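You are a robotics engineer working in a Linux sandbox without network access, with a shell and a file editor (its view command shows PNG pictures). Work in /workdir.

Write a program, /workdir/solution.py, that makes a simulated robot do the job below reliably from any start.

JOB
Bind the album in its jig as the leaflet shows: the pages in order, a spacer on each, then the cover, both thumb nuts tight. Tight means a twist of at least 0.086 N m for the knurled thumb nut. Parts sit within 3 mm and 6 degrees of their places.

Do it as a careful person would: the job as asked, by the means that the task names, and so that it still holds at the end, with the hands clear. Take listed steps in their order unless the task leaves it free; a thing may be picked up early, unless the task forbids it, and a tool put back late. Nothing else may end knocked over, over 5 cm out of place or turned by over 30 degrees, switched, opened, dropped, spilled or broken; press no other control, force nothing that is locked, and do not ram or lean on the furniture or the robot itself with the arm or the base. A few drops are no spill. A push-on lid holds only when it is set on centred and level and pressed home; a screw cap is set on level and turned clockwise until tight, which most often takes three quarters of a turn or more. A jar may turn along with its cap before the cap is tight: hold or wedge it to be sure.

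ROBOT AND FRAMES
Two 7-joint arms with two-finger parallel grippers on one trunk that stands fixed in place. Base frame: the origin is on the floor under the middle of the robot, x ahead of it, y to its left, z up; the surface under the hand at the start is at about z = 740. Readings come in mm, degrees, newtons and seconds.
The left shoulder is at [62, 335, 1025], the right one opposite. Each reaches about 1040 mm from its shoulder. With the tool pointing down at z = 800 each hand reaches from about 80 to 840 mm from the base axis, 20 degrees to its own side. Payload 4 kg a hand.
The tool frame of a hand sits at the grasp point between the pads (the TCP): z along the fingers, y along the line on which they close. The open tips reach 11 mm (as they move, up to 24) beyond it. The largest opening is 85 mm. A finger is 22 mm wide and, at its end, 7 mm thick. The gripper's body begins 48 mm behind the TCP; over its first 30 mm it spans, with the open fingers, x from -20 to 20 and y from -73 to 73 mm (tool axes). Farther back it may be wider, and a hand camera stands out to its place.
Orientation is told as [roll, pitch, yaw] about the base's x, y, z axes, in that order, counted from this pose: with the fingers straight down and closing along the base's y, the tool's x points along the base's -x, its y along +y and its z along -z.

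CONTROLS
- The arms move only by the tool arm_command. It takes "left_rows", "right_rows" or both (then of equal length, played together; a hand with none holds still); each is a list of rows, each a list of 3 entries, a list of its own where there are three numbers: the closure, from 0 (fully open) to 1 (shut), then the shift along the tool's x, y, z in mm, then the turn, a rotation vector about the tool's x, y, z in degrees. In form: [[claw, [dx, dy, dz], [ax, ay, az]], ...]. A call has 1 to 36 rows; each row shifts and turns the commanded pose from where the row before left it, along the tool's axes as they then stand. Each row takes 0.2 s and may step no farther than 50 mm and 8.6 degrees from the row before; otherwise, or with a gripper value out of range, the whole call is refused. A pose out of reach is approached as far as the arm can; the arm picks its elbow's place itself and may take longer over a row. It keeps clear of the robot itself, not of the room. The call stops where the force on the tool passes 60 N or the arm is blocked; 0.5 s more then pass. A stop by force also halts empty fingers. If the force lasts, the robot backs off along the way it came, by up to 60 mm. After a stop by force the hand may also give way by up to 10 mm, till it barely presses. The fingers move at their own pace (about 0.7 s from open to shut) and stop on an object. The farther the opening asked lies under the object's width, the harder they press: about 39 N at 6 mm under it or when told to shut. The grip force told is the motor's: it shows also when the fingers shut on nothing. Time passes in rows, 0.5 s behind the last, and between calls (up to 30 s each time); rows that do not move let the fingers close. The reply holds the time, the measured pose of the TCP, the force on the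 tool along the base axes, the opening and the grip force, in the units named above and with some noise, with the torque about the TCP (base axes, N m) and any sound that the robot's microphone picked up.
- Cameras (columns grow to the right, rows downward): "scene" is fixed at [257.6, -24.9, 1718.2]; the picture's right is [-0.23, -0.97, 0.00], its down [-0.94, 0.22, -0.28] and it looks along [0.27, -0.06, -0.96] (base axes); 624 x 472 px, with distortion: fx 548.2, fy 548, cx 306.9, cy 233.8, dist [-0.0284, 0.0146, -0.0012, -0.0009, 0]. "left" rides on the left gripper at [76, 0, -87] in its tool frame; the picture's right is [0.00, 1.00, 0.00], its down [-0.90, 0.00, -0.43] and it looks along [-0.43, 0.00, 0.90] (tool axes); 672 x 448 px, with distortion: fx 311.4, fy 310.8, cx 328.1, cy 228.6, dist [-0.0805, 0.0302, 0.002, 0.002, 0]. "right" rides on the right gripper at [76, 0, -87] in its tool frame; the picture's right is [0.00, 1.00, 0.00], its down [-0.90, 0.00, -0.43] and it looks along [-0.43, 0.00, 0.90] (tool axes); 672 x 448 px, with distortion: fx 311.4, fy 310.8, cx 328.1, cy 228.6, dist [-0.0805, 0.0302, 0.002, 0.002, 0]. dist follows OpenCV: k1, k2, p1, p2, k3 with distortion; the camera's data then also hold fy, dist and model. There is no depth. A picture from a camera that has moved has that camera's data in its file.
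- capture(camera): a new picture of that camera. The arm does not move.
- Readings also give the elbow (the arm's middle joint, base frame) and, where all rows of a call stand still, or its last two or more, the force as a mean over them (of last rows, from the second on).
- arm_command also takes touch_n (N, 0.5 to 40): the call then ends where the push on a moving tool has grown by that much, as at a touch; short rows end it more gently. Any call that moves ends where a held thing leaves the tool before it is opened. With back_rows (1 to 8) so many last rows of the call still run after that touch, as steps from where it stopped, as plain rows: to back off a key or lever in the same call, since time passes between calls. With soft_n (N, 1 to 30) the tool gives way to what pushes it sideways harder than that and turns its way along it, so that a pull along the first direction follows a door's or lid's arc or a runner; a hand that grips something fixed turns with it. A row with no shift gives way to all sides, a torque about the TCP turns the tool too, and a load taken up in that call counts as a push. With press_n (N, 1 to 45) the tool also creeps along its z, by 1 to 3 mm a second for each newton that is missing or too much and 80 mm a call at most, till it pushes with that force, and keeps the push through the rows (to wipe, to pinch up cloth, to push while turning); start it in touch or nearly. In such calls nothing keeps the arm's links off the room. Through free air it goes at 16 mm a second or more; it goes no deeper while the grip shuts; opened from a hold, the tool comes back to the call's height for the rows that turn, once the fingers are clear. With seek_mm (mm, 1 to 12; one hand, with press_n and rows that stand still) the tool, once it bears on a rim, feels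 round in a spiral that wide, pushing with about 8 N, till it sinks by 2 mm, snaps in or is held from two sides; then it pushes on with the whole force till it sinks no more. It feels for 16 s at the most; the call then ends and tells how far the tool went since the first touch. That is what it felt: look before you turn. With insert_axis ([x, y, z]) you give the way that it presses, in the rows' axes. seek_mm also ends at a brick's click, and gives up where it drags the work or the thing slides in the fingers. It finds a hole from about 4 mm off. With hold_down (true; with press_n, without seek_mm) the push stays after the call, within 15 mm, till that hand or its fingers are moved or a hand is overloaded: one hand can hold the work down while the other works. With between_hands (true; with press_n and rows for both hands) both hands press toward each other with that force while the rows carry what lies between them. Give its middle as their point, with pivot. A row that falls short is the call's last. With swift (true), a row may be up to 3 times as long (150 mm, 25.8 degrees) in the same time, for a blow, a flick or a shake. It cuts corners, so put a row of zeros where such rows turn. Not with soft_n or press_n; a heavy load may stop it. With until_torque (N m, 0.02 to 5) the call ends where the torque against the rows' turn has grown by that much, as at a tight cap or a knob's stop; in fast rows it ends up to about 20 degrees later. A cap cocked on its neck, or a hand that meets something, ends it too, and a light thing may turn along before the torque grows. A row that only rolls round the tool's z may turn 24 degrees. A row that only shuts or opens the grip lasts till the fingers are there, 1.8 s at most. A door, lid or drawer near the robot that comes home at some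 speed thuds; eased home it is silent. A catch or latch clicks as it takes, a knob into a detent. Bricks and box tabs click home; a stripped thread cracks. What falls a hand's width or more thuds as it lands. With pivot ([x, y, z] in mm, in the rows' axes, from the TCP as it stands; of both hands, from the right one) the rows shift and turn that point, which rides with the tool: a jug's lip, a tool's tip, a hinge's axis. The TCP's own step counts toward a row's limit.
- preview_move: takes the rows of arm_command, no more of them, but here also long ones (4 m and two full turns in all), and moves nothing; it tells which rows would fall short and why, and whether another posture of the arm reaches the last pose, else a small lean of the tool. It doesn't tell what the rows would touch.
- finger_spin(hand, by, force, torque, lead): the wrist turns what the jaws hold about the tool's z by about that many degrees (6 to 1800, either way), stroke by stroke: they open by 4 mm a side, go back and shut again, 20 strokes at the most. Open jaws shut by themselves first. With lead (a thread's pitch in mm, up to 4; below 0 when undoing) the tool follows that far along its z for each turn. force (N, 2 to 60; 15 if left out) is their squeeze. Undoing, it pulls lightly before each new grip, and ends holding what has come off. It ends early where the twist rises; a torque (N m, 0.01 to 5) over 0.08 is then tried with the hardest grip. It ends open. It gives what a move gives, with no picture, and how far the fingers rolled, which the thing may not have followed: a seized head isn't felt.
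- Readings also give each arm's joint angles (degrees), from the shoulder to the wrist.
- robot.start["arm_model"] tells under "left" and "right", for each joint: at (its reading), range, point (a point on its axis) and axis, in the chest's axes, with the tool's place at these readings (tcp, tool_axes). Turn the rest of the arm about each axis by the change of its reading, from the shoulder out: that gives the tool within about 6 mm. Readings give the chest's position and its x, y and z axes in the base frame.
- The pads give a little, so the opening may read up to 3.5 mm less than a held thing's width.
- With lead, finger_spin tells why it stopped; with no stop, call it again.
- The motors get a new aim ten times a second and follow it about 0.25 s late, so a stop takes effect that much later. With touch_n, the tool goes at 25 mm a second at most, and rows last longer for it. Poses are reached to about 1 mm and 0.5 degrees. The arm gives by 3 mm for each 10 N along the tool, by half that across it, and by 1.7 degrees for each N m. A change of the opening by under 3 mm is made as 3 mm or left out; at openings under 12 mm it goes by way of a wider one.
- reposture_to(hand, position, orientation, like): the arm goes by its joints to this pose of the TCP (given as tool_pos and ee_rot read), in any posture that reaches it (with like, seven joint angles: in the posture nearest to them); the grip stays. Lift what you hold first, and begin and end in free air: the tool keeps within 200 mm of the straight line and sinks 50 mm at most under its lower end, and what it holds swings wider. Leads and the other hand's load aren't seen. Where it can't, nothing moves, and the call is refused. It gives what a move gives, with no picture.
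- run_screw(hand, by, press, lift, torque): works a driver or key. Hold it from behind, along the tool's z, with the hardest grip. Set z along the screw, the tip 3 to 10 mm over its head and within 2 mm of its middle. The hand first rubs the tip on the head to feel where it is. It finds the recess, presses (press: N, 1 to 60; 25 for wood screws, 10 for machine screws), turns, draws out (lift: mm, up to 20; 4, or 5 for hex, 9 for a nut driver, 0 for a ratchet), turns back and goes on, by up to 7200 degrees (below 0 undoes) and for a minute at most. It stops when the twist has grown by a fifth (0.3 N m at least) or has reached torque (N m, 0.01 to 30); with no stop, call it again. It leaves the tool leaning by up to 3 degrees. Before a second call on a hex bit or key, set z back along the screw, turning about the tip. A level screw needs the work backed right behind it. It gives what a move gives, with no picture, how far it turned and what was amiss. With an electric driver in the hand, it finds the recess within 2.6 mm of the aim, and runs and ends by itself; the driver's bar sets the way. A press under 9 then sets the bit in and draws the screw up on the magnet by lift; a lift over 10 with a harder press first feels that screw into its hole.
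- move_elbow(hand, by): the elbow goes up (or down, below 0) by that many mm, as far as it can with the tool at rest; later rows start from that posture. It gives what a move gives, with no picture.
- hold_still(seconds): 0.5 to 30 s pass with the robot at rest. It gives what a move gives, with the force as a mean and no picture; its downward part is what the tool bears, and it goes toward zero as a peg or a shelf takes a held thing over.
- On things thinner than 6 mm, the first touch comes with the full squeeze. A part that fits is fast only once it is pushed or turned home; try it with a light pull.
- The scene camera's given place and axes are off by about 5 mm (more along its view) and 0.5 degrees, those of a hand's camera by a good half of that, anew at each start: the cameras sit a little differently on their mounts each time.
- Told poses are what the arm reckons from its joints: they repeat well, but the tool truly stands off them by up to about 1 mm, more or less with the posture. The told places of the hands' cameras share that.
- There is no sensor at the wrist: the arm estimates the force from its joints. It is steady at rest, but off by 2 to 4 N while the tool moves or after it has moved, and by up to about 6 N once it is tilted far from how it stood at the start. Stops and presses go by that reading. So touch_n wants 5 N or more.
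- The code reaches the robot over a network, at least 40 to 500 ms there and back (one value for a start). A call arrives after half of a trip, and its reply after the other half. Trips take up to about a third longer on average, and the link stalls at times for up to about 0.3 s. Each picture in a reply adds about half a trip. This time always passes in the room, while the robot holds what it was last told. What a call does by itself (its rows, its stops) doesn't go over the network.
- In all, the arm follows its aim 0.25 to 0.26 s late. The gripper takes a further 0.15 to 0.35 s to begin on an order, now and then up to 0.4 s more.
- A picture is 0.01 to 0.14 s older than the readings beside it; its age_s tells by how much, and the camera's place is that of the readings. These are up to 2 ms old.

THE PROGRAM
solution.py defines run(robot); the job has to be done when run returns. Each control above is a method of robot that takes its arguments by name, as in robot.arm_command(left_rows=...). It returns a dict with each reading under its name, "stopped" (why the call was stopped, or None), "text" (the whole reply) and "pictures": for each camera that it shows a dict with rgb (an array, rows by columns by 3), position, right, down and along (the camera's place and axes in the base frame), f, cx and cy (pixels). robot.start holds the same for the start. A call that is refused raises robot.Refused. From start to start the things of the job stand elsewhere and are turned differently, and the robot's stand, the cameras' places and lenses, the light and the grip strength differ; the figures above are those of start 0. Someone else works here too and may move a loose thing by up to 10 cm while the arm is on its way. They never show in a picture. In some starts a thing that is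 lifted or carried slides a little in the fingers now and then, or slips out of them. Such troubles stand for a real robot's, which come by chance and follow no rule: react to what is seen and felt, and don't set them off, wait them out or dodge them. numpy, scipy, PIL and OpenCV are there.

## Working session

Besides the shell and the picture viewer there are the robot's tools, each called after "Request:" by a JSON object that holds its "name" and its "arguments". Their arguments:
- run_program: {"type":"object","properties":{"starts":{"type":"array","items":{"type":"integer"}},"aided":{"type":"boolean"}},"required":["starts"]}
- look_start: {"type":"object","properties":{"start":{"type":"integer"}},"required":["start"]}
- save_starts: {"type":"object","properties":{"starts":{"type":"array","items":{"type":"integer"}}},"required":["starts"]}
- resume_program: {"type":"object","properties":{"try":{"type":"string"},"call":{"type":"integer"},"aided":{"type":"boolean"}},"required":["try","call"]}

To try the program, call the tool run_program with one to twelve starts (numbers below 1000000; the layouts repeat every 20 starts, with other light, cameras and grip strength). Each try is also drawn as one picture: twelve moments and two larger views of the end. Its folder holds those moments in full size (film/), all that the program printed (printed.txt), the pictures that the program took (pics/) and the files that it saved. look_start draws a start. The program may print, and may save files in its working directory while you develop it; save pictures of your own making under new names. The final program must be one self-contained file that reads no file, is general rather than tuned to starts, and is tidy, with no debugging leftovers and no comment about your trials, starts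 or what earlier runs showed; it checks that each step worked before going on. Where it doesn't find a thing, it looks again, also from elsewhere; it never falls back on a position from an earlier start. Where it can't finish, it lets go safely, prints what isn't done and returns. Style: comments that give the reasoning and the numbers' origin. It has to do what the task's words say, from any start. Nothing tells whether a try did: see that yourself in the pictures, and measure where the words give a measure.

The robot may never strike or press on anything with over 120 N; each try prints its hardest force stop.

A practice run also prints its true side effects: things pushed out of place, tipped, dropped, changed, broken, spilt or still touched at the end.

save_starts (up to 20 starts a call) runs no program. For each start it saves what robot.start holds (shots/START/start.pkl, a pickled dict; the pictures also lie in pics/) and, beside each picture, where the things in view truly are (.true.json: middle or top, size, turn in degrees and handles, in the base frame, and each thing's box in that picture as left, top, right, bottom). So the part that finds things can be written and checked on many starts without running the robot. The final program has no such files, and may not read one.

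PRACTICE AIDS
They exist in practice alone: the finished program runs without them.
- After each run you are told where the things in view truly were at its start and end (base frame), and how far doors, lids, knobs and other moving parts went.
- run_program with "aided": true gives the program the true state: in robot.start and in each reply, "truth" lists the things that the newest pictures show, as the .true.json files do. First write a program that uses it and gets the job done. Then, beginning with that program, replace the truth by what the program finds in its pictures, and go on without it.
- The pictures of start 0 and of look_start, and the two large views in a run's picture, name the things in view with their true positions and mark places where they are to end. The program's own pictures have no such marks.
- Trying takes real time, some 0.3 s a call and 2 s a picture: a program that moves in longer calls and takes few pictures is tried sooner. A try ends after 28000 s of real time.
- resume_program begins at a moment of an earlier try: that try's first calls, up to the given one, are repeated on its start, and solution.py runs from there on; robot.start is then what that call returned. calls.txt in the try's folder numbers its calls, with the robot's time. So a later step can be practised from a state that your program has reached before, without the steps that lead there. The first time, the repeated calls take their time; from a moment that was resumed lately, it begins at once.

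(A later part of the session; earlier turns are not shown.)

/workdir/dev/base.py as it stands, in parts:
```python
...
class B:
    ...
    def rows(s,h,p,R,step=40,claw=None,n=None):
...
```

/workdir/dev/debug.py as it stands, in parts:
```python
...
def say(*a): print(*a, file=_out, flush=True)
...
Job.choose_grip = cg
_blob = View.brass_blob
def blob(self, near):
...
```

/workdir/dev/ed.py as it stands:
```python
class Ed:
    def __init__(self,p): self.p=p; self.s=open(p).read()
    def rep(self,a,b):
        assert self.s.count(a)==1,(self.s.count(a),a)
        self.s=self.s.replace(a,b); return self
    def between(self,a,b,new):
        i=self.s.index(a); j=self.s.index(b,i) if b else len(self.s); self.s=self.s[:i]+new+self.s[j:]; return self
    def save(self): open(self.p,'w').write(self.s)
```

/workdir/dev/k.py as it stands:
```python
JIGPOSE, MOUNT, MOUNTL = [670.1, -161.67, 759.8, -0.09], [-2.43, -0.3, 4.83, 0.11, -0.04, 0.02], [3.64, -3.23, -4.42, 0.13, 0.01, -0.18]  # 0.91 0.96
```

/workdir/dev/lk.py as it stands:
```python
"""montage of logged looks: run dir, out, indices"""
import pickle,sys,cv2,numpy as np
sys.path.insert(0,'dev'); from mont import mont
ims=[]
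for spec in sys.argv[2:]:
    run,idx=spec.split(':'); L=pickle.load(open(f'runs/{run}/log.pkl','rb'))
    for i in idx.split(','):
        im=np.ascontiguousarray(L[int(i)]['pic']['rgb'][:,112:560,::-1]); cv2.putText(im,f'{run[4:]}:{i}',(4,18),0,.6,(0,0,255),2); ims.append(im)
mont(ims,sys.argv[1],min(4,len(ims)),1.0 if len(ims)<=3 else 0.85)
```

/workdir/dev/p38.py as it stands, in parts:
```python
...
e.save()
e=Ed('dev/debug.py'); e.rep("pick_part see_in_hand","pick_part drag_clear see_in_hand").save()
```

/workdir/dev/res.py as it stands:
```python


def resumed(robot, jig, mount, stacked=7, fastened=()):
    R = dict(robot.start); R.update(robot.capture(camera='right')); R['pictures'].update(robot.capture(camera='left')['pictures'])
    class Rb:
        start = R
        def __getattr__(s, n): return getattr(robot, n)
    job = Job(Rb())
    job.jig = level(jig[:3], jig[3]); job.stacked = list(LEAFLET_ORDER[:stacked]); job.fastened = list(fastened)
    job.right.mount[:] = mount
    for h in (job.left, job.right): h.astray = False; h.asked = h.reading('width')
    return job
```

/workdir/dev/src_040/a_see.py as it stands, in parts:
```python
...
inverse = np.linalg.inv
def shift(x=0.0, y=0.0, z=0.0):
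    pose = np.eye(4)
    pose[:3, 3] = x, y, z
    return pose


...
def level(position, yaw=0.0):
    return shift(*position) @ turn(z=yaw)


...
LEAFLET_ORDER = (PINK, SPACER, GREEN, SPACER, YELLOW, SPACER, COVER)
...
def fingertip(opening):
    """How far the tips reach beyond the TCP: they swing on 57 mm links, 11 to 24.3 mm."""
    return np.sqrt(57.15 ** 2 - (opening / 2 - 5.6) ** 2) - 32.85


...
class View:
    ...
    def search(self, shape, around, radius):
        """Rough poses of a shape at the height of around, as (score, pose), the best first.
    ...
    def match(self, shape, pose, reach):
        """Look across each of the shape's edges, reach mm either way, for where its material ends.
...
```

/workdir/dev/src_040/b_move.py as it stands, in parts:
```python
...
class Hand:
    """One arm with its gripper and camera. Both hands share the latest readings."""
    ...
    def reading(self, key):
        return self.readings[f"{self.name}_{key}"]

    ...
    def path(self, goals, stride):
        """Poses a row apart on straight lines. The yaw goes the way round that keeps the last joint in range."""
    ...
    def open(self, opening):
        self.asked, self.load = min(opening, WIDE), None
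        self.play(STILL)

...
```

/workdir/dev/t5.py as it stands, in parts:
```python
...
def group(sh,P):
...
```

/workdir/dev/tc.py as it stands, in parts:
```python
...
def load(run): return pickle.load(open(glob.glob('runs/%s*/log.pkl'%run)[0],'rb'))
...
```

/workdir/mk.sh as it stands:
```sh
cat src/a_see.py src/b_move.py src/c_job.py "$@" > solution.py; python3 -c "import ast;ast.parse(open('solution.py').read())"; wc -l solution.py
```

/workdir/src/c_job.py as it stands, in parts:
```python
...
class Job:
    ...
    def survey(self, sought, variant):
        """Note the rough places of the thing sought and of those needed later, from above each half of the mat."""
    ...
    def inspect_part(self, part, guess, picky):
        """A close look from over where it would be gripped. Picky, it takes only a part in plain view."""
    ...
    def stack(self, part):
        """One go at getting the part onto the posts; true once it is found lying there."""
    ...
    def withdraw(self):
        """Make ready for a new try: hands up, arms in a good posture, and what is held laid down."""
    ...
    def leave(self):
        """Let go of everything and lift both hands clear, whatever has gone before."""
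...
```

```bash
cd /workdir && cat > dev/tr.sh <<'E'
#!/bin/sh
# compact trace: run dir, from time, to time
grep -v "^   fit\|is_home  -> False\|see_in_hand\|stack RAISED\|stack (.*False\|feel_height\|is_home" runs/$1/trace.txt | awk -v a=$2 -v b=$3 '{ if ($1+0>0) t=$1+0; if (t>=a && t<=b) print }' | sed 's/: the force on the tool changed by as much as was asked; the//; s/stopped in //; s/(right hand)//; s/(left hand)//; s/inspect_part.*->/insp/; s/^ *look \([0-9]*\) .*/L\1/; s/stop [a-z]* row [0-9]* *\(\[[^]]*\]\).*/touch \1/; s/stop .*the held thing left.*/LEFT/; s/\(\.[0-9]\)[0-9]/\1/g; s/  */ /g; s/RAISED the fingers do not hold it/NOHOLD/; s/^[0-9]* choose_grip *-> /grip/; s/\[.load.*//' | tr '\n' ' ' | sed 's/ \(L[0-9]* L[0-9]* \)/\n\1/g; s/  */ /g' | cut -c1-330; echo
E
dev/tr.sh 041_start8 60 700
```

```text
62 calibrate_left -> True
L6 L7 76 survey -> None
L8 L9 85 insp ([ 669.1 -279.2 759.9 0.2 0.2 1.3]) grip(0 False) clutter [0.0, 0.2, 0.0, 0.5, 0.3, 0.5, 0.4] under 9.9 95 pick_part -> None L10 FORCED DROP pink page s 0.4 moving [ 669.9 -191.7 796.7 0.1 -0.0 1.2]
L11 L12 104 insp ([ 668.9 -212.3 764.8 5.3 0.0 -0.4])
L13 L14 108 insp ([ 669.0 -212.3 765.1 5.3 -0.1 -0.5 ]) grip(0 True) clutter [0.3, 0.4, 0.3, 0.5, 0.5, 0.4, 0.4] under 13.3 116 pick_part NOHOLD
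L15 L16 123 insp ([ 668.9 -210.8 765.1 6.0 0.2 -0.4]) grip(0 True) clutter [0.3, 0.3, 0.3, 0.5, 0.4, 0.5, 0.4] under 13.1 131 pick_part NOHOLD
L17 L18 140 insp ([ 668.7 -209.4 765.5 5.9 0.1 -0.2]) gripNone clutter [0.3, 0.3, 0.3, 0.5, 0.5, 0.5, 0.5] under 13.6 touch [663.4, -228.0, 791.6] 153 drag_clear -> None
L19 L20 158 insp ([ 643.8 -209.9 765.1 5.7 -0.0 -1.1 ])
L21 L22 163 insp ([ 644.1 -209.7 765.4 5.9 0.0 -1.0]) grip(0 True) clutter [0.5, 0.4, 0.5, 0.2, 0.3, 0.2, 0.3] under 13.4 171 pick_part NOHOLD
L23 L24 179 insp ([ 644.3 -208.6 765.4 5.8 0.0 -1.3]) grip(0 True) clutter [0.5, 0.4, 0.5, 0.2, 0.4, 0.2, 0.3] under 13.4 186 pick_part NOHOLD
L25 L26 194 insp ([ 643.0 -205.5 765.9 7.4 -0.2 -3.6]) gripNone clutter [0.5, 0.3, 0.5, 0.2, 0.5, 0.2, 0.3] under 13.4 touch [637.4, -224.6, 789.5] 206 drag_clear -> None
L27 L28 211 insp ([ 639.5 -205.6 765.9 7.4 -0.2 -3.5 ])
L29 L30 215 insp ([ 639.7 -205.5 766.3 7.7 -0.3 -3.5]) grip(0 True) clutter [0.4, 0.2, 0.4, 0.2, 0.4, 0.2, 0.3] under 13.7 223 pick_part NOHOLD
L31 L32 230 insp ([ 640.5 -203.6 763.5 0.1 0.0 -3.8]) grip(0 True) clutter [0.5, 0.3, 0.5, 0.3, 0.5, 0.3, 0.4] under 13.5 LEFT 238 pick_part NOHOLD
L33 L34 245 insp ([ 640.8 -203.5 763.2 0.5 0.2 -3.8 ]) gripNone clutter [0.4, 0.3, 0.5, 0.3, 0.5, 0.3, 0.3] under 13.2 touch [635.3, -221.7, 789.0] 257 drag_clear -> None
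L35 L36 263 insp ([ 639.5 -203.3 762.9 0.3 -0.0 -3.5])
L37 L38 267 insp ([ 639.8 -203.4 763.8 0.1 -0.1 -3.5]) grip(0 True) clutter [0.5, 0.3, 0.5, 0.3, 0.5, 0.3, 0.4] under 13.8 LEFT 274 pick_part NOHOLD
L39 L40 282 insp ([ 640.8 -205.7 763.1 0.6 0.4 -3.7]) grip(0 True) clutter [0.5, 0.3, 0.6, 0.3, 0.5, 0.3, 0.4] under 13.1 293 pick_part -> None 
L41 L42 304 thread_on_posts -> None
L43 L44 308 insp ([669.0 -61.6 762.2 -0.1 0.6 -0.1]) touch [670.5, -61.4, 785.6] 316 stack (pink page) -> True
L45 L46 320 insp ([670. 116.7 761.6 -2.4 0.3 -0.2 ]) grip(0 False) clutter [0.0, 0.0, 0.1, 0.3, 0.3, 0.4, 0.3, 0.0] under 10.6 330 pick_part -> None L47 FORCED DROP spacer s 0.1 still [670.4 97.2 798.5 0.0 -0.3 -0.0]
L48 L49 340 insp ([669.3 97.7 761.8 -3.7 0.1 0.0]) grip(0 False) clutter [0.0, 0.0, 0.0, 0.3, 0.4, 0.6, 0.3, 0.0] under 10.8 350 pick_part -> None 
L50 L51 361 thread_on_posts -> None
L52 L53 366 insp ([668.8 -61.6 765.2 -3.6 0.4 -0.2]) touch [670.6, -60.9, 788.5] 374 stack (spacer) -> True
L54 L55 385 insp ([670.0 213.8 760.0 0.3 0.1 -1.9]) grip(0 False) clutter [0.0, 0.1, 0.0, 0.4, 0.3, 0.5, 0.3] under 10.0 394 pick_part -> None L56 FORCED DROP green page s 0.3 moving [670.3 120.5 798.0 0.0 -0.0 -1.8]
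L57 L58 411 insp ([670.2 160.8 759.8 0.0 0.4 -1.7])
L59 L60 416 insp ([670.0 160.5 760.5 -0.1 -0.1 -1.9]) grip(0 False) clutter [0.0, 0.0, 0.0, 0.4, 0.3, 0.5, 0.3] under 10.5 425 pick_part -> None 
L61 L62 439 thread_on_posts -> None
L63 L64 444 insp ([669.6 -61.1 767.1 -0.0 0.2 -0.2]) touch [670.0, -61.4, 790.5] 452 stack (green page) -> True
L65 L66 458 insp ([ 669.5 -378.3 761.3 0.9 -0.0 -0.1]) grip(0 False) clutter [0.0, 0.1, 0.1, 0.4, 0.4, 0.5, 0.4, 0.0] under 10.3 468 pick_part -> None L67 FORCED DROP spacer s 0.8 still [ 670.2 -121.4 797.5 -0.3 -0.2 -0.5]
L68 L69 479 insp ([ 668.5 -121.7 763.6 35.5 0.2 -0.4]) grip(0 False) clutter [0.1, 0.1, 0.2, 0.1, 0.2, 0.2, 0.2, 0.3] under 12.6 touch [665.2, -133.0, 788.5] 489 pick_part NOHOLD
L70 L71 496 insp ([ 669.0 -120.0 764.8 42.2 0.4 -0.5]) gripNone clutter [0.2, 0.2, 0.2, 0.2, 0.2, 0.3, 0.2, 0.2] under 13.8 touch [664.3, -120.1, 791.0] 509 drag_clear -> None
L72 L73 514 insp ([ 631.8 -117.6 763.3 26.2 -0.2 0.3])
L74 L75 518 insp ([ 631.9 -117.6 763.9 23.5 -0.6 0.3]) grip(-24 False) clutter [0.4, 0.4, 0.4, 0.2, 0.4, 0.1, 0.4, 0.5] under 12.9 touch [604.0, -126.0, 787.7] LEFT 528 pick_part NOHOLD
L76 L77 534 insp ([ 632.8 -118.1 763.0 26.1 0.1 -0.1]) grip(0 False) clutter [0.4, 0.5, 0.4, 0.3, 0.4, 0.2, 0.4, 0.4] under 12.0 touch [629.1, -126.4, 787.7] 544 pick_part NOHOLD
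L78 L79 551 insp ([ 633.3 -115.9 763.3 27.4 -0.3 -2.7]) gripNone clutter [0.3, 0.3, 0.2, 0.2, 0.2, 0.1, 0.2, 0.2] under 12.3 touch [628.1, -115.8, 789.1] 562 drag_clear -> None
L80 L81 568 insp ([ 630.0 -119.3 762.0 15.9 -0.9 -10.3])
L82 L83 572 insp ([ 629.9 -119.2 762.8 14.9 -0.9 -10.2]) grip(54.0 False) clutter [0.3, 0.3, 0.2, 0.2, 0.1, 0.1, 0.1, 0.0] under 11.8 touch [679.4, -132.1, 785.8] 581 pick_part NOHOLD
L84 L85 589 insp ([ 629.5 -120.4 761.4 9.9 -0.1 -2.2]) grip(0 False) clutter [0.4, 0.4, 0.4, 0.5, 0.4, 0.4, 0.4, 0.3] under 10.4 touch [626.1, -124.0, 791.0] 594 pick_part RAISED a finger came down on something
L86 L87 600 insp ([ 629.4 -121.7 760.8 10.8 -0.3 -3.6]) gripNone clutter [0.3, 0.4, 0.3, 0.5, 0.4, 0.4, 0.5, 0.2] under 9.8 touch [624.8, -121.6, 787.8] 610 drag_clear -> None
L88 L89 616 insp ([ 627.6 -122.5 761.9 8.2 -0.5 -4.0])
L90 L91 620 insp ([ 627.6 -122.3 761.7 10.0 -0.5 -3.9]) grip(0 False) clutter [0.3, 0.4, 0.3, 0.4, 0.3, 0.3, 0.4, 0.1] under 10.7 touch [624.6, -125.3, 790.2] 629 pick_part NOHOLD
L92 L93 636 insp ([ 627.6 -123.4 761.6 8.6 -0.3 -4.8]) grip(-8 False) clutter [0.3, 0.4, 0.3, 0.5, 0.3, 0.3, 0.4, 0.2] under 10.6 touch [616.7, -126.1, 785.0] 646 pick_part -> None L94 LEFT MOVE FAILED the fingers do not hold it goal [ 657.2 -61.0 816.2 -178.4 -1.2 -21.5] at [ 657.8 -60.3 816.6 -178.5 -1.7 -21.1] miss 1.0 [30.4,
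L95 L96 655 insp ([ 654.3 -109.4 767.0 11.8 5.1 -50.9])
L97 L98 660 insp ([ 654.3 -109.5 766.6 9.1 6.2 -50.7]) grip(24 False) clutter [0.3, 0.5, 0.1, 0.6, 0.0, 0.6, 0.0, 0.0] under 15.6 670 pick_part -> None 
L99 L100 684 thread_on_posts -> None
L101 L102 688 insp ([669.5 -61.6 770.4 -1.8 -1.7 -0.3]) touch [670.6, -60.7, 793.2] 696 stack (spacer) -> True
L103 L104 
```

```bash
cd /workdir && python3 - <<'E'
import pickle
L=pickle.load(open('runs/041_start8/log.pkl','rb'))
for i in (13,15,17,19,21,25,29,33,37,39,63,68,74,82,92,95,101,len(L)-1):
    t=L[i]['truth']
    print(i,[(x.get('name','')[:6],[round(v,1) for v in x.get('middle',x.get('top'))]) for x in t if x.get('name','')[:4] in('pink','gree','fron')] if t else None)
print(L[13]['truth'][0])
E
python3 dev/lk.py pics/m.png 041_start8:13,15,21,37,63,68,74,82,92,95,101,103
```

```text
Traceback (most recent call last):
  File "<stdin>", line 5, in <module>
TypeError: 'NoneType' object is not iterable
```

View /workdir/pics/m.png

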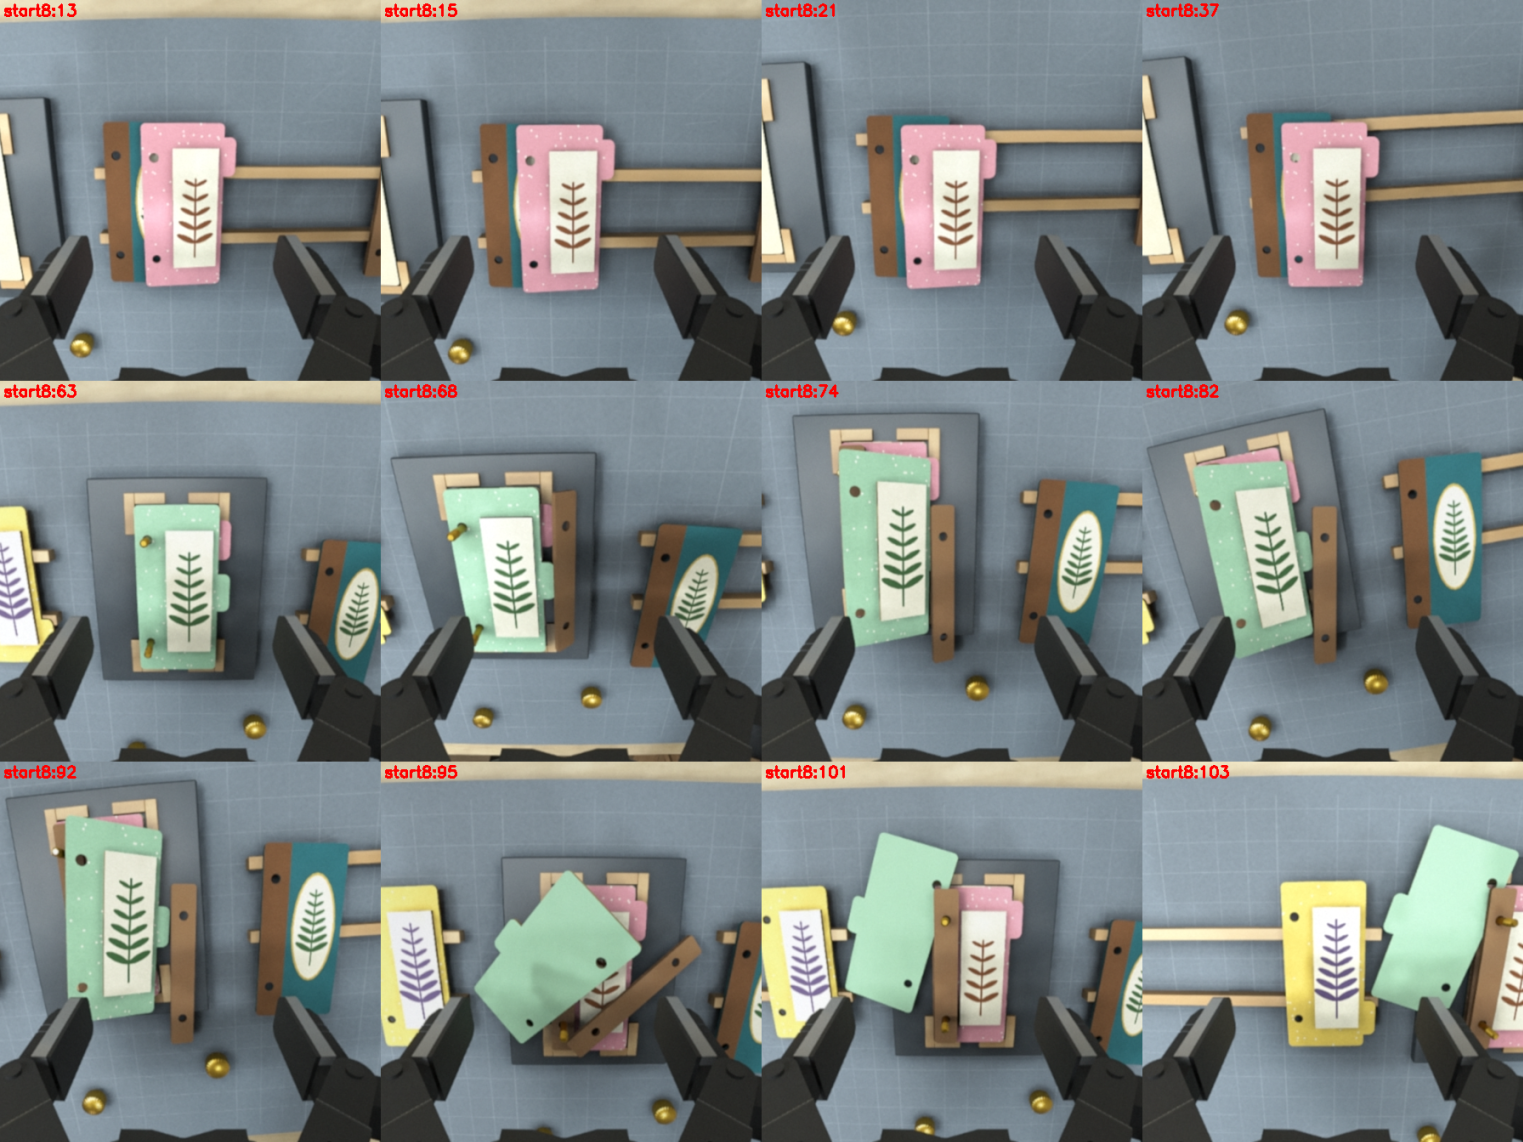

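```bash
cd /workdir && sed -n 58,72p runs/041_start8/calls.txt | cut -c1-260; ls runs/041_start8; grep -n "" runs/041_start8/trace.txt | sed -n '/^[0-9]*:108 /,/^[0-9]*:131 /p' | grep -v "fit " | cut -c1-200
```

```text
58 121.0 s capture
59 122.8 s arm_command
60 123.0 s capture
61 125.1 s arm_command
62 126.8 s arm_command
63 128.9 s arm_command
64 130.8 s arm_command
65 132.7 s arm_command
66 134.6 s arm_command
67 135.9 s arm_command
68 137.8 s arm_command
69 138.0 s capture
70 139.8 s arm_command
71 139.9 s capture
72 142.9 s arm_command
calls.txt
film
film.png
log.pkl
pics
printed.txt
solution.py
trace.txt
38:108 inspect_part (pink page [ 668.96 -212.36  764.82    5.32    0.03   -0.45] True) -> ([ 669.08 -212.37  765.17    5.38   -0.13   -0.5 ])
39:108 is_home  -> False
40:108 choose_grip  -> (0 True)
41:   clutter [0.37, 0.4, 0.37, 0.51, 0.51, 0.48, 0.48] under 13.3
42:116 pick_part RAISED the fingers do not hold it
43:116 stack RAISED the fingers do not hold it
44:   look 15 right [-3, 48, -24, 81, 28, 45, -31]
45:   look 16 right [-11, 47, -24, 83, 28, 44, -24]
47:123 inspect_part (pink page [ 669.3  -212.78  758.04    5.68   -0.15   -0.54] True) -> ([ 668.96 -210.8   765.12    6.01    0.28   -0.45])
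48:123 is_home  -> False
49:123 choose_grip  -> (0 True)
50:   clutter [0.36, 0.39, 0.34, 0.5, 0.47, 0.51, 0.47] under 13.1
51:131 pick_part RAISED the fingers do not hold it
```

```bash
cd /workdir && python3 - <<'E'
import glob,re,os
n=0;rows=[]
for d in sorted(glob.glob('runs/0[23]*_start*')):
    f=d+'/trace.txt'
    if not os.path.exists(f): continue
    T=open(f).read().split('\n')
    if not any('find_jig' in l for l in T) or sum('-> True' in l and 'stack (' in l for l in T)<7: continue
    n+=1
    jig=[l for l in T if 'calib' in l and '[' in l]
    for i,l in enumerate(T):
        m=re.match(r'\d+ (thread_on_posts|pick_part) RAISED (.*)',l)
        if m:
            nxt=next((x for x in T[i:] if 'inspect_part' in x and '-> (' in x),'')
            prv=next((x for x in T[i::-1] if 'inspect_part' in x and '-> (' in x),'')
            home=next((x for x in T[i:] if 'is_home' in x),'')
            g=lambda x:[float(v) for v in re.search(r'-> \(\[([^]]*)\]',x).group(1).split()]
            j=[float(v) for v in re.search(r'\[([^]]*)\]',jig[-1]).group(1).split()]
            a,b=g(prv),g(nxt)
            rows.append((d[5:],m.group(1)[:6],re.search(r'\((\w+)',prv).group(1),'from v=%.0f to u=%.0f v=%.0f z=%.0f roll %.0f'%(a[1]-j[1],b[0]-j[0],b[1]-j[1],b[2]-j[2],b[3]),home.split()[-1]))
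print(n,'runs')
for r in rows: print(*r)
E
```

```text
54 runs
023_start105 pick_p spacer from v=331 to u=0 v=330 z=-0 roll 3 False
023_start105 pick_p spacer from v=330 to u=0 v=330 z=0 roll 3 False
023_start105 pick_p spacer from v=330 to u=0 v=331 z=0 roll 0 False
025_start103 thread pink from v=-218 to u=0 v=1 z=3 roll 0 True
034_start202 thread pink from v=-218 to u=2 v=1 z=2 roll 0 True
034_start204 thread pink from v=-218 to u=1 v=-10 z=2 roll -0 False
034_start207 thread green from v=275 to u=3 v=226 z=0 roll 0 False
034_start208 thread spacer from v=331 to u=-1 v=227 z=1 roll -2 False
034_start210 thread pink from v=-218 to u=-0 v=1 z=2 roll -0 True
036_start214 thread cover from v=-125 to u=-1 v=0 z=18 roll 0 True
```

```bash
cd /workdir && for a in "3 325 420" "4 425 490" "9 140 215" "9 330 520" "6 400 570" "5 135 190"; do set -- $a; echo "== $a"; dev/tr.sh 041_start$1 $2 $3 | sed 's/clutter \[[^]]*\]//' | grep -v "^L[0-9]* L[0-9]* [0-9]* insp ([^)]*)$" | cut -c1-220; done
```

```text
== 3 325 420
329 pick_part -> None touch [435.6, 9.0, 775.8] 341 lay_down -> None
L48 L49 345 insp None
L50 L51 355 survey -> None
L52 L53 362 insp ([500.3 14.1 761.6 10.1 0.6 -2.3]) gripNone  under 10.8 touch [494.6, 14.4, 788.0] 374 drag_clear -> None
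L56 L57 386 insp None
L60 L61 396 insp None
L62 L63 408 survey -> None
L64 L65 414 insp ([468.9 14.8 758.0 10.7 -7.2 0.1]) grip(0 False)  under 7.2 touch [463.6, 11.1, 787.8] 

== 4 425 490
429 insp ([519.0 17.0 760.0 0.0 0.1 1.5]) grip(0 False)  under 9.9 439 pick_part -> None L58 FORCED DROP yellow page s 0.5 still [520.0 -52.3 796.3 -0.0 0.0 1.6]
L59 L60 450 insp ([518. -54.0 753.3 -21.2 0.2 1.2]) grip(0 True)  under 10.0 460 pick_part NOHOLD
L61 L62 469 insp ([518.7 -52.8 753.5 -21.4 -0.1 1.0]) grip(0 True)  under 10.3 483 pick_part -> None 
L63 L64 

== 9 140 215
146 pick_part -> None L20 FORCED DROP spacer s 0.2 still [520.2 20.8 798.7 0.2 0.1 0.0]
L21 L22 155 insp ([519.1 21.8 761.3 8. 0.5 0.0]) gripNone  under 10.6 touch [514.7, 21.5, 788.4] 167 drag_clear -> None
L25 L26 177 insp ([447.8 24.1 758.9 5.1 -5.7 -0.2]) grip(0 False)  under 8.2 touch [443.0, 23.3, 781.9] 188 pick_part -> None L27 LEFT MOVE FAILED the fingers do not hold it goal [ 517.0 -109.9 817.2 -178.6 0.2 -18.9] at
L30 L31 200 insp ([509.2 -91.6 762.3 -10.3 -0.2 -2.0]) grip(0 False)  under 11.6 touch [505.8, -87.7, 785.5] 210 pick_part -> None 
L32 L33 

== 9 330 520
333 insp ([ 519.3 -171.7 761.7 18.8 -0. -0.8]) grip(0 False)  under 11.0 touch [515.8, -178.3, 787.0] 342 pick_part NOHOLD
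L52 L53 348 insp ([ 519.9 -168.4 761.0 2.6 1.5 -5.9]) gripNone  under 10.3 touch [516.0, -167.5, 789.7] 360 drag_clear -> None
L56 L57 369 insp ([ 503.1 -171.6 761.6 7.9 0.5 -9.2]) grip(0 False)  under 10.9 touch [499.1, -173.8, 791.8] 373 pick_part RAISED a finger came down on something
L58 L59 378 insp ([ 503.0 -171.6 761.5 7.8 0.3 -9.1]) grip(-8 False)  under 10.8 touch [492.4, -172.6, 792.0] 383 pick_part RAISED a finger came down on something
L60 L61 388 insp ([ 503.1 -171.5 761.3 7.9 0.7 -9.2]) gripNone  under 10.6 touch [498.7, -171.1, 787.7] 399 drag_clear -> None
L64 L65 407 insp ([ 481.8 -171.1 761.8 8.2 0.4 -8.3]) grip(8 False)  under 11.1 touch [486.5, -175.4, 789.4] 415 pick_part NOHOLD
L66 L67 422 insp ([ 481.8 -171.3 761.4 8.6 0.8 -8.3]) grip(0 False)  under 10.7 touch [479.3, -173.7, 791.8] 427 pick_part RAISED a finger came down on something
L68 L69 432 insp ([ 481.8 -171.3 761.9 8.3 0.4 -8.3]) gripNone  under 11.2 touch [477.0, -170.5, 787.7] 442 drag_clear -> None
L72 L73 450 insp ([ 478.4 -172.4 761.3 13.2 -1.0 -8.9]) grip(16 False)  under 10.6 touch [489.9, -179.0, 787.0] 458 pick_part NOHOLD
L74 L75 464 insp ([ 478.9 -170.2 761.6 13.3 -0.6 -5.3]) grip(0 False)  under 10.9 touch [475.1, -174.1, 788.7] 472 pick_part NOHOLD
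L76 L77 478 insp ([ 478.8 -170.0 761.4 12.0 -0.7 -5.1]) gripNone  under 10.7 touch [474.2, -169.0, 787.9] 489 drag_clear -> None
L80 L81 497 insp ([ 472.9 -168.3 765.3 8.1 -8.3 -2.3]) grip(0 False)  under 14.6 touch [466.8, -170.8, 788.7] 508 pick_part -> None 
L82 L83 touch [519.1, -109.2, 812.6] L84 touch [519.2, -109.2, 812.5] L85 touch [519.8, -109.0, 812.4] L86 touch [517.7, -109.2, 812.4] L87 touch [519.8, -107.8, 812.5] L88 

== 6 400 570
403 stack (spacer) -> True
L54 L55 408 insp ([673.5 67.3 759.7 0.1 0.1 1.8]) grip(0 False)  under 9.8 418 pick_part -> None L56 FORCED DROP yellow page s 0.5 still [670.7 -0.5 796.6 -0.2 0.2 1.7]
L57 L58 428 insp ([671.6 1.9 752.5 -16.0 0.2 1.6]) grip(0 True)  under 8.0 436 pick_part NOHOLD
L59 L60 445 insp ([673.1 2.2 752.8 -15.6 0.0 0.4]) gripNone  under 8.1 touch [668.3, -14.8, 787.2] 458 drag_clear -> None
L63 L64 469 insp ([672.6 2.4 753.5 -13.7 0.1 0.1]) grip(0 True)  under 8.2 touch [670.4, -18.7, 782.4] 478 pick_part NOHOLD
L65 L66 486 insp ([672.5 2.6 752.2 -17.1 0. -0.0]) grip(0 False)  under 7.9 495 pick_part NOHOLD
L67 L68 504 insp ([673.4 2.6 752. -17.0 0.1 -0.0]) gripNone  under 7.7 touch [669.2, -13.9, 787.0] 518 drag_clear -> None
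L71 L72 529 insp ([672.6 2.1 751.8 -16.7 0.3 -0.5]) grip(0 True)  under 7.5 MOVE FAILED the fingers do not hold it goal [670. -17.6 829.0 162.9 1.9 16.5] at [670.1 -17.3 824. 162.5 2.0 16.3 ] miss 5.0 [40.2, 64.3, 13.3, 
L73 L74 546 insp ([672.3 1.3 754.5 -12.1 -0.1 -0.0]) grip(0 True)  under 8.7 553 pick_part NOHOLD
L75 L76 562 insp ([672.6 2.6 752.1 -17.1 -0.0 -0.0]) gripNone  under 7.9 touch [668.1, -13.7, 786.8] 

== 5 135 190
135 stack (pink page) -> True
L19 L20 139 insp ([670.1 16.7 760.8 -2.4 0.3 -0.0]) grip(0 False)  under 9.9 148 pick_part -> None L21 FORCED DROP spacer s 0.2 still [671. -22.8 797.7 -0.1 -0.1 -0.6]
L22 L23 157 insp ([669.8 -22.7 762.4 -13.3 -0.0 0.6]) grip(54.0 False)  under 11.5 166 pick_part -> None 176 lay_down -> None
L24 L25 180 insp ([535.5 -2.2 751.4 -5.0 0.2 -0.6]) grip(0 False)  under 0.4 touch [532.8, 0.2, 775.2] 
```

```bash
cd /workdir && cat > dev/mkres.py <<'E'
"""mkres RUN LOOK: constants for resuming just after that logged look; prints the call number"""
import pickle,sys,numpy as np
run,i=sys.argv[1],int(sys.argv[2])
L=pickle.load(open(f'runs/{run}/log.pkl','rb')); l=L[i]; J=l['jig']
m={h:[x['mount'] for x in L[:i+1] if x['hand']==h][-1] for h in('left','right')}
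ml=[x['mount'] for x in L if x['hand']=='left'][-1]
mr=[x['mount'] for x in L if x['hand']=='right'][-1]
import re
T=open(f'runs/{run}/trace.txt').read().split('\n'); k=next(n for n,x in enumerate(T) if x.startswith(f'   look {i} '))
c=[x for x in T if 'calib ' in x][-1]; ml=[float(v) for v in re.findall(r'\[([^]]*)\]',c)[1].split()]
g=next(x for x in T[k:] if 'inspect_part' in x); seen=[float(v) for v in re.findall(r'\[([^]]*)\]',g)[0].split()]
open('dev/k.py','w').write(f"\nJIGPOSE, MOUNT, MOUNTL, N, SEEN = {[*map(float,J[:3,3].round(2)),round(float(np.degrees(np.arctan2(J[1,0],J[0,0]))),2)]}, {mr.round(3).tolist()}, {ml}, {l['n']}, {seen}\n")
caps=[x for x in open(f'runs/{run}/calls.txt') if 'capture' in x]
print(open('dev/k.py').read(),caps[i])
E
cat > dev/e40.py <<'E'
def _run(robot):
    job = resumed(robot, JIGPOSE, MOUNT, N); job.left.mount[:] = MOUNTL; job.felt_top = job.stack_top
    job.survey(LEAFLET_ORDER[N], 0)
    job.last_seen = level(SEEN[:3], SEEN[5]); job.failed_grips = []
    for _ in range(GOES):
        try:
            job.withdraw()
            if job.stack(LEAFLET_ORDER[N]): break
        except Setback as e: print(e)
    job.leave()
GOES = 4
E
python3 - <<'E'
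import sys; sys.path.insert(0,'dev')
from ed import Ed
d=Ed('dev/debug.py')
d.rep("_blob = View","""_grip = Hand.grip
def grip(self, pose, width):
    a = (inverse(pose) @ self.pose @ shift(z=fingertip(width)))[:3, 3]; f = self.reading('ft_force'); w = self.reading('width')
    try: _grip(self, pose, width)
    finally: say('   GRIP tips', a.round(1), 'F', f, 'w', w, '->', self.reading('width'), 'of', width, 'F', self.reading('ft_force'))
Hand.grip = grip
_blob = View""")
d.save()
E
python3 dev/mkres.py 041_start8 13; sh mk.sh dev/debug.py dev/res.py dev/k.py dev/e40.py
```

```text
JIGPOSE, MOUNT, MOUNTL, N, SEEN = [669.86, -61.13, 760.04, -0.12], [0.464, 0.346, 0.373, -0.085, 0.153, 0.043], [-1.73, 0.3, 2.41, -0.03, -0.04, 0.13], 0, [668.96, -212.36, 764.82, 5.32, 0.03, -0.45]
 48 106.0 s capture

1513 solution.py
```

Request:
{"name": "resume_program", "arguments": {"try": "041_start8", "call": 48, "aided": true}}

```text
start 8: the program ran to its end; ended at 215 s after 66 calls; force stops 0; side effects: none; picture: runs/042_start8/film.png
truly, at the start (base frame, mm): pink album page middle [670.0, -302.0, 760.0], turned -88.0 degrees; spacer strip middle [670.0, 117.0, 759.0], turned -90.0 degrees; green album page middle [670.0, 191.0, 760.0], turned -92.0 degrees; spacer strip middle [670.0, 270.0, 759.0], turned -90.0 degrees; yellow album page middle [670.0, 44.0, 760.0], turned -89.0 degrees; spacer strip middle [670.0, -378.0, 759.0], turned -90.0 degrees; front cover middle [670.0, -205.0, 759.0], turned -91.0 degrees; knurled thumb nut middle [546.0, -144.0, 754.0], turned -8.0 degrees; knurled thumb nut middle [517.0, -42.0, 754.0], turned -128.0 degrees; album project board middle [630.0, -80.0, 750.0], turned -90.0 degrees; back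 cover middle [670.0, -80.0, 771.0], turned -90.0 degrees
truly, at the end (base frame, mm): pink album page middle [670.0, -84.0, 762.0], turned -90.0 degrees; spacer strip middle [670.0, 117.0, 759.0], turned -90.0 degrees; green album page middle [670.0, 191.0, 760.0], turned -92.0 degrees; spacer strip middle [670.0, 270.0, 759.0], turned -90.0 degrees; yellow album page middle [670.0, 44.0, 760.0], turned -89.0 degrees; spacer strip middle [670.0, -378.0, 759.0], turned -90.0 degrees; front cover middle [647.0, -204.0, 759.0], turned -90.0 degrees; knurled thumb nut middle [546.0, -144.0, 754.0], turned -8.0 degrees; knurled thumb nut middle [517.0, -42.0, 754.0], turned -128.0 degrees
the fingers do not hold it
the fingers do not hold it
```

```bash
cd /workdir && dev/tr.sh $(ls runs | tail -1) 0 9999 | sed 's/clutter \[[^]]*\]//'
```

```text
L0 L1 115 survey -> None
L2 L3 123 insp ([ 669.1 -212.3 765.0 5.7 0.1 -0.4]) grip(0 True)  under 13.2 GRIP tips [ 1.9 -27.2 -0.7] F [-0.1, -0.7, 2.3] w 40.0 -> 34.4 of 30.0 F [-0.4, -1.5, 3.5] 131 pick_part NOHOLD
L4 L5 140 insp ([ 668.9 -210.6 765.3 5.6 -0.0 -0.6]) grip(0 True)  under 13.5 GRIP tips [ 1. -26.8 -1. ] F [0.6, 0.6, 1.5] w 40.0 -> 34.4 of 30.0 F [0.2, -0.3, 4.7] 148 pick_part NOHOLD
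L6 L7 155 insp ([ 669.1 -208.2 763.5 0.2 0.1 -0.7]) gripNone  under 13.6 touch [663.7, -226.8, 791.5] 168 drag_clear -> None
L8 L9 173 insp ([ 631.8 -208.0 761.5 0.5 -11.0 -0.7])
L10 L11 177 insp ([ 632. -208.1 761.5 0.8 -10.6 -0.7]) grip(0 True)  under 11.1 GRIP tips [ 1.9 -26.2 0.1] F [-0.7, -1.1, 5.6] w 40.4 -> 30.0 of 30.0 F [-2.5, 0.9, 8.3] 190 pick_part -> None 
L12 L13 205 thread_on_posts -> None 215 leave -> None real s 93.0283137321472 
```

```bash
cd /workdir && dev/tr.sh 041_start3 300 330 | sed 's/clutter \[[^]]*\]//' | cut -c1-220;  dev/tr.sh 041_start4 500 570 | sed 's/clutter \[[^]]*\]//' | cut -c1-220; python3 dev/lk.py pics/m.png 041_start3:46,48,52,64 041_start4:70,72,74,76
```

```text
304 pick_part -> None L43 FORCED DROP spacer s 0.7 moving [519.6 -35.3 797.4 -2.9 0.0 0.3]
L44 L45 315 insp ([517.6 1.3 765.1 0.6 -0.2 0.7])
L46 L47 319 insp ([517.9 1.0 766.5 -4.8 0.5 0.6]) grip(54.0 False)  under 15.7 329 pick_part -> None touch [435.6, 9.0, 775.8] 

502 insp ([ 518.9 -111.1 772.2 -0.1 0.2 0.2]) touch [520.0, -111.1, 795.8] 511 stack (yellow page) -> True
L67 L68 519 survey -> None
L69 L70 529 survey -> None
L71 L72 540 survey -> None
L73 L74 548 insp ([ 508.8 -335.0 785.7 34.7 -39.7 -80.1])
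L75 L76 555 insp None
L77 L78 565 survey -> None
L79 L80 
```

View /workdir/pics/m.png

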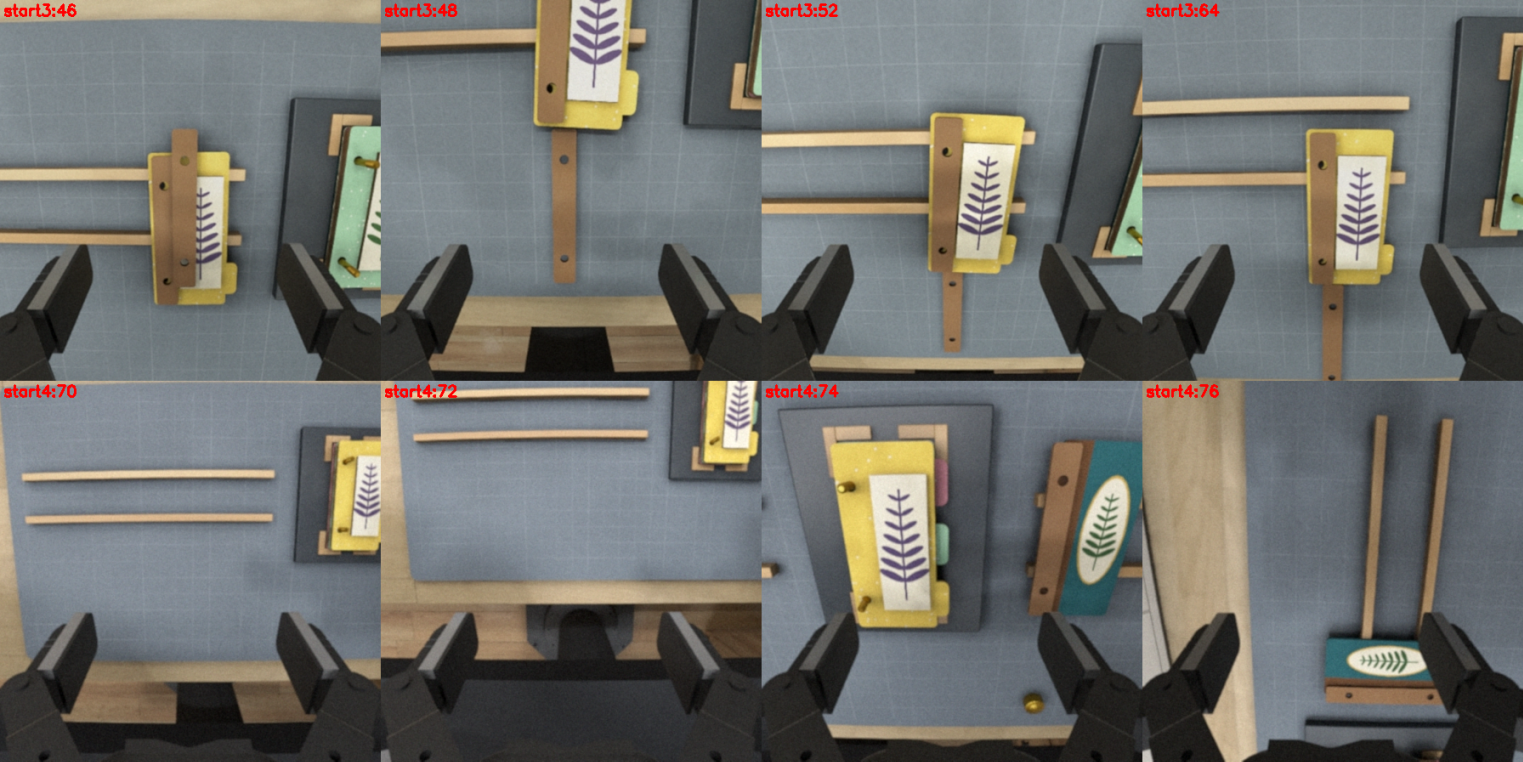

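```bash
cd /workdir && grep -A14 "look 49 " runs/041_start3/trace.txt | cut -c1-120 | head -8; grep -n "inspect_part.*None" runs/041_start[34569]/trace.txt runs/041_start8/trace.txt | awk -F: '!s[$1]++ || c[$1]++<1' | cut -c1-150; grep -A4 "FORCED DROP spacer" runs/041_start3/trace.txt | head -6 | cut -c1-120;  grep -A5 "FORCED DROP spacer" runs/041_start4/trace.txt | tail -6 | cut -c1-120
```

```text
   look 49 right [42, 41, -25, 96, 38, 46, -87]
   fit spacer [362.85   7.93 751.59   5.52   0.17   0.42] 0.55
   fit spacer [362.85   7.92 751.6    5.62   0.16   0.42] 0.55
   fit spacer [375.56   8.79 774.61 -34.91  -3.11  -0.67] 0.37
   fit spacer [379.31   7.69 775.19  33.79   6.35  -1.75] 0.40
   fit spacer [362.86   7.92 751.6    5.81   0.14   0.42] 0.55
   fit spacer [362.86   7.92 751.6    5.82   0.14   0.42] 0.55
   fit spacer [375.48   7.64 772.11  32.21   0.88   0.19] 0.37
runs/041_start3/trace.txt:119:182 inspect_part (spacer [423.73  13.65 761.29   9.18   0.49   1.11] True) -> None
runs/041_start3/trace.txt:263:345 inspect_part (spacer [384.24   8.39 756.26   0.11  -0.37   0.41] True) -> None
runs/041_start4/trace.txt:201:380 inspect_part (spacer [ 520.84 -191.06  758.17    0.24    0.35    0.47] True) -> None
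runs/041_start4/trace.txt:306:555 inspect_part (spacer [ 508.87 -335.07  785.77   34.75  -39.77  -80.19] False) -> None
   FORCED DROP spacer s 0.29 still [520.17  15.41 798.72  -0.43   0.     0.78]
157 stack RAISED forced drop
   look 20 right [19, 54, -37, 74, 33, 63, -58]
   look 21 right [10, 49, -38, 83, 33, 58, -55]
   fit spacer [518.27  14.27 761.36   7.96   0.18   1.08] 0.73
--
   FORCED DROP spacer s 0.75 moving [ 520.19 -190.86  797.73    0.24    0.35    0.47]
372 stack RAISED forced drop
   look 48 right [-5, 43, -35, 96, 30, 51, -42]
   look 49 right [5, 45, -34, 90, 29, 54, -47]
   fit spacer [ 497.63 -316.26  756.13   19.81   -8.9   -94.81] 0.61
   fit spacer [ 467.23 -350.81  704.95  -17.15  -11.72  -77.56] 0.49
```

```bash
cd /workdir && python3 - <<'E'
import pickle
L=pickle.load(open('runs/041_start3/log.pkl','rb'))
print(L[48]['truth'][0])
E
python3 dev/lk.py pics/m.png 041_start3:48,49,20,21 041_start4:48,49 041_start3:22,23; dev/tr.sh 041_start3 155 200 | sed 's/clutter \[[^]]*\]//' | cut -c1-220
```

```text
{'name': 'pink album page', 'centre': [519.0, -135.0, 762.0], 'size': [62.0, 116.0, 5.0], 'yaw': -90.0, 'tilt': 0, 'foot_top_z': [760.0, 765.0]}
163 insp ([518.5 14.2 761.3 9.1 0.4 1.1]) gripNone  under 10.5 touch [513.0, 14.7, 788.4] 177 drag_clear -> None
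L22 L23 182 insp None
L24 L25 190 insp ([ 519.9 -428.3 760.9 -2.1 -0.0 0.3]) grip(0 False)  under 10.1 200 pick_part -> None 
L26 L27 
```

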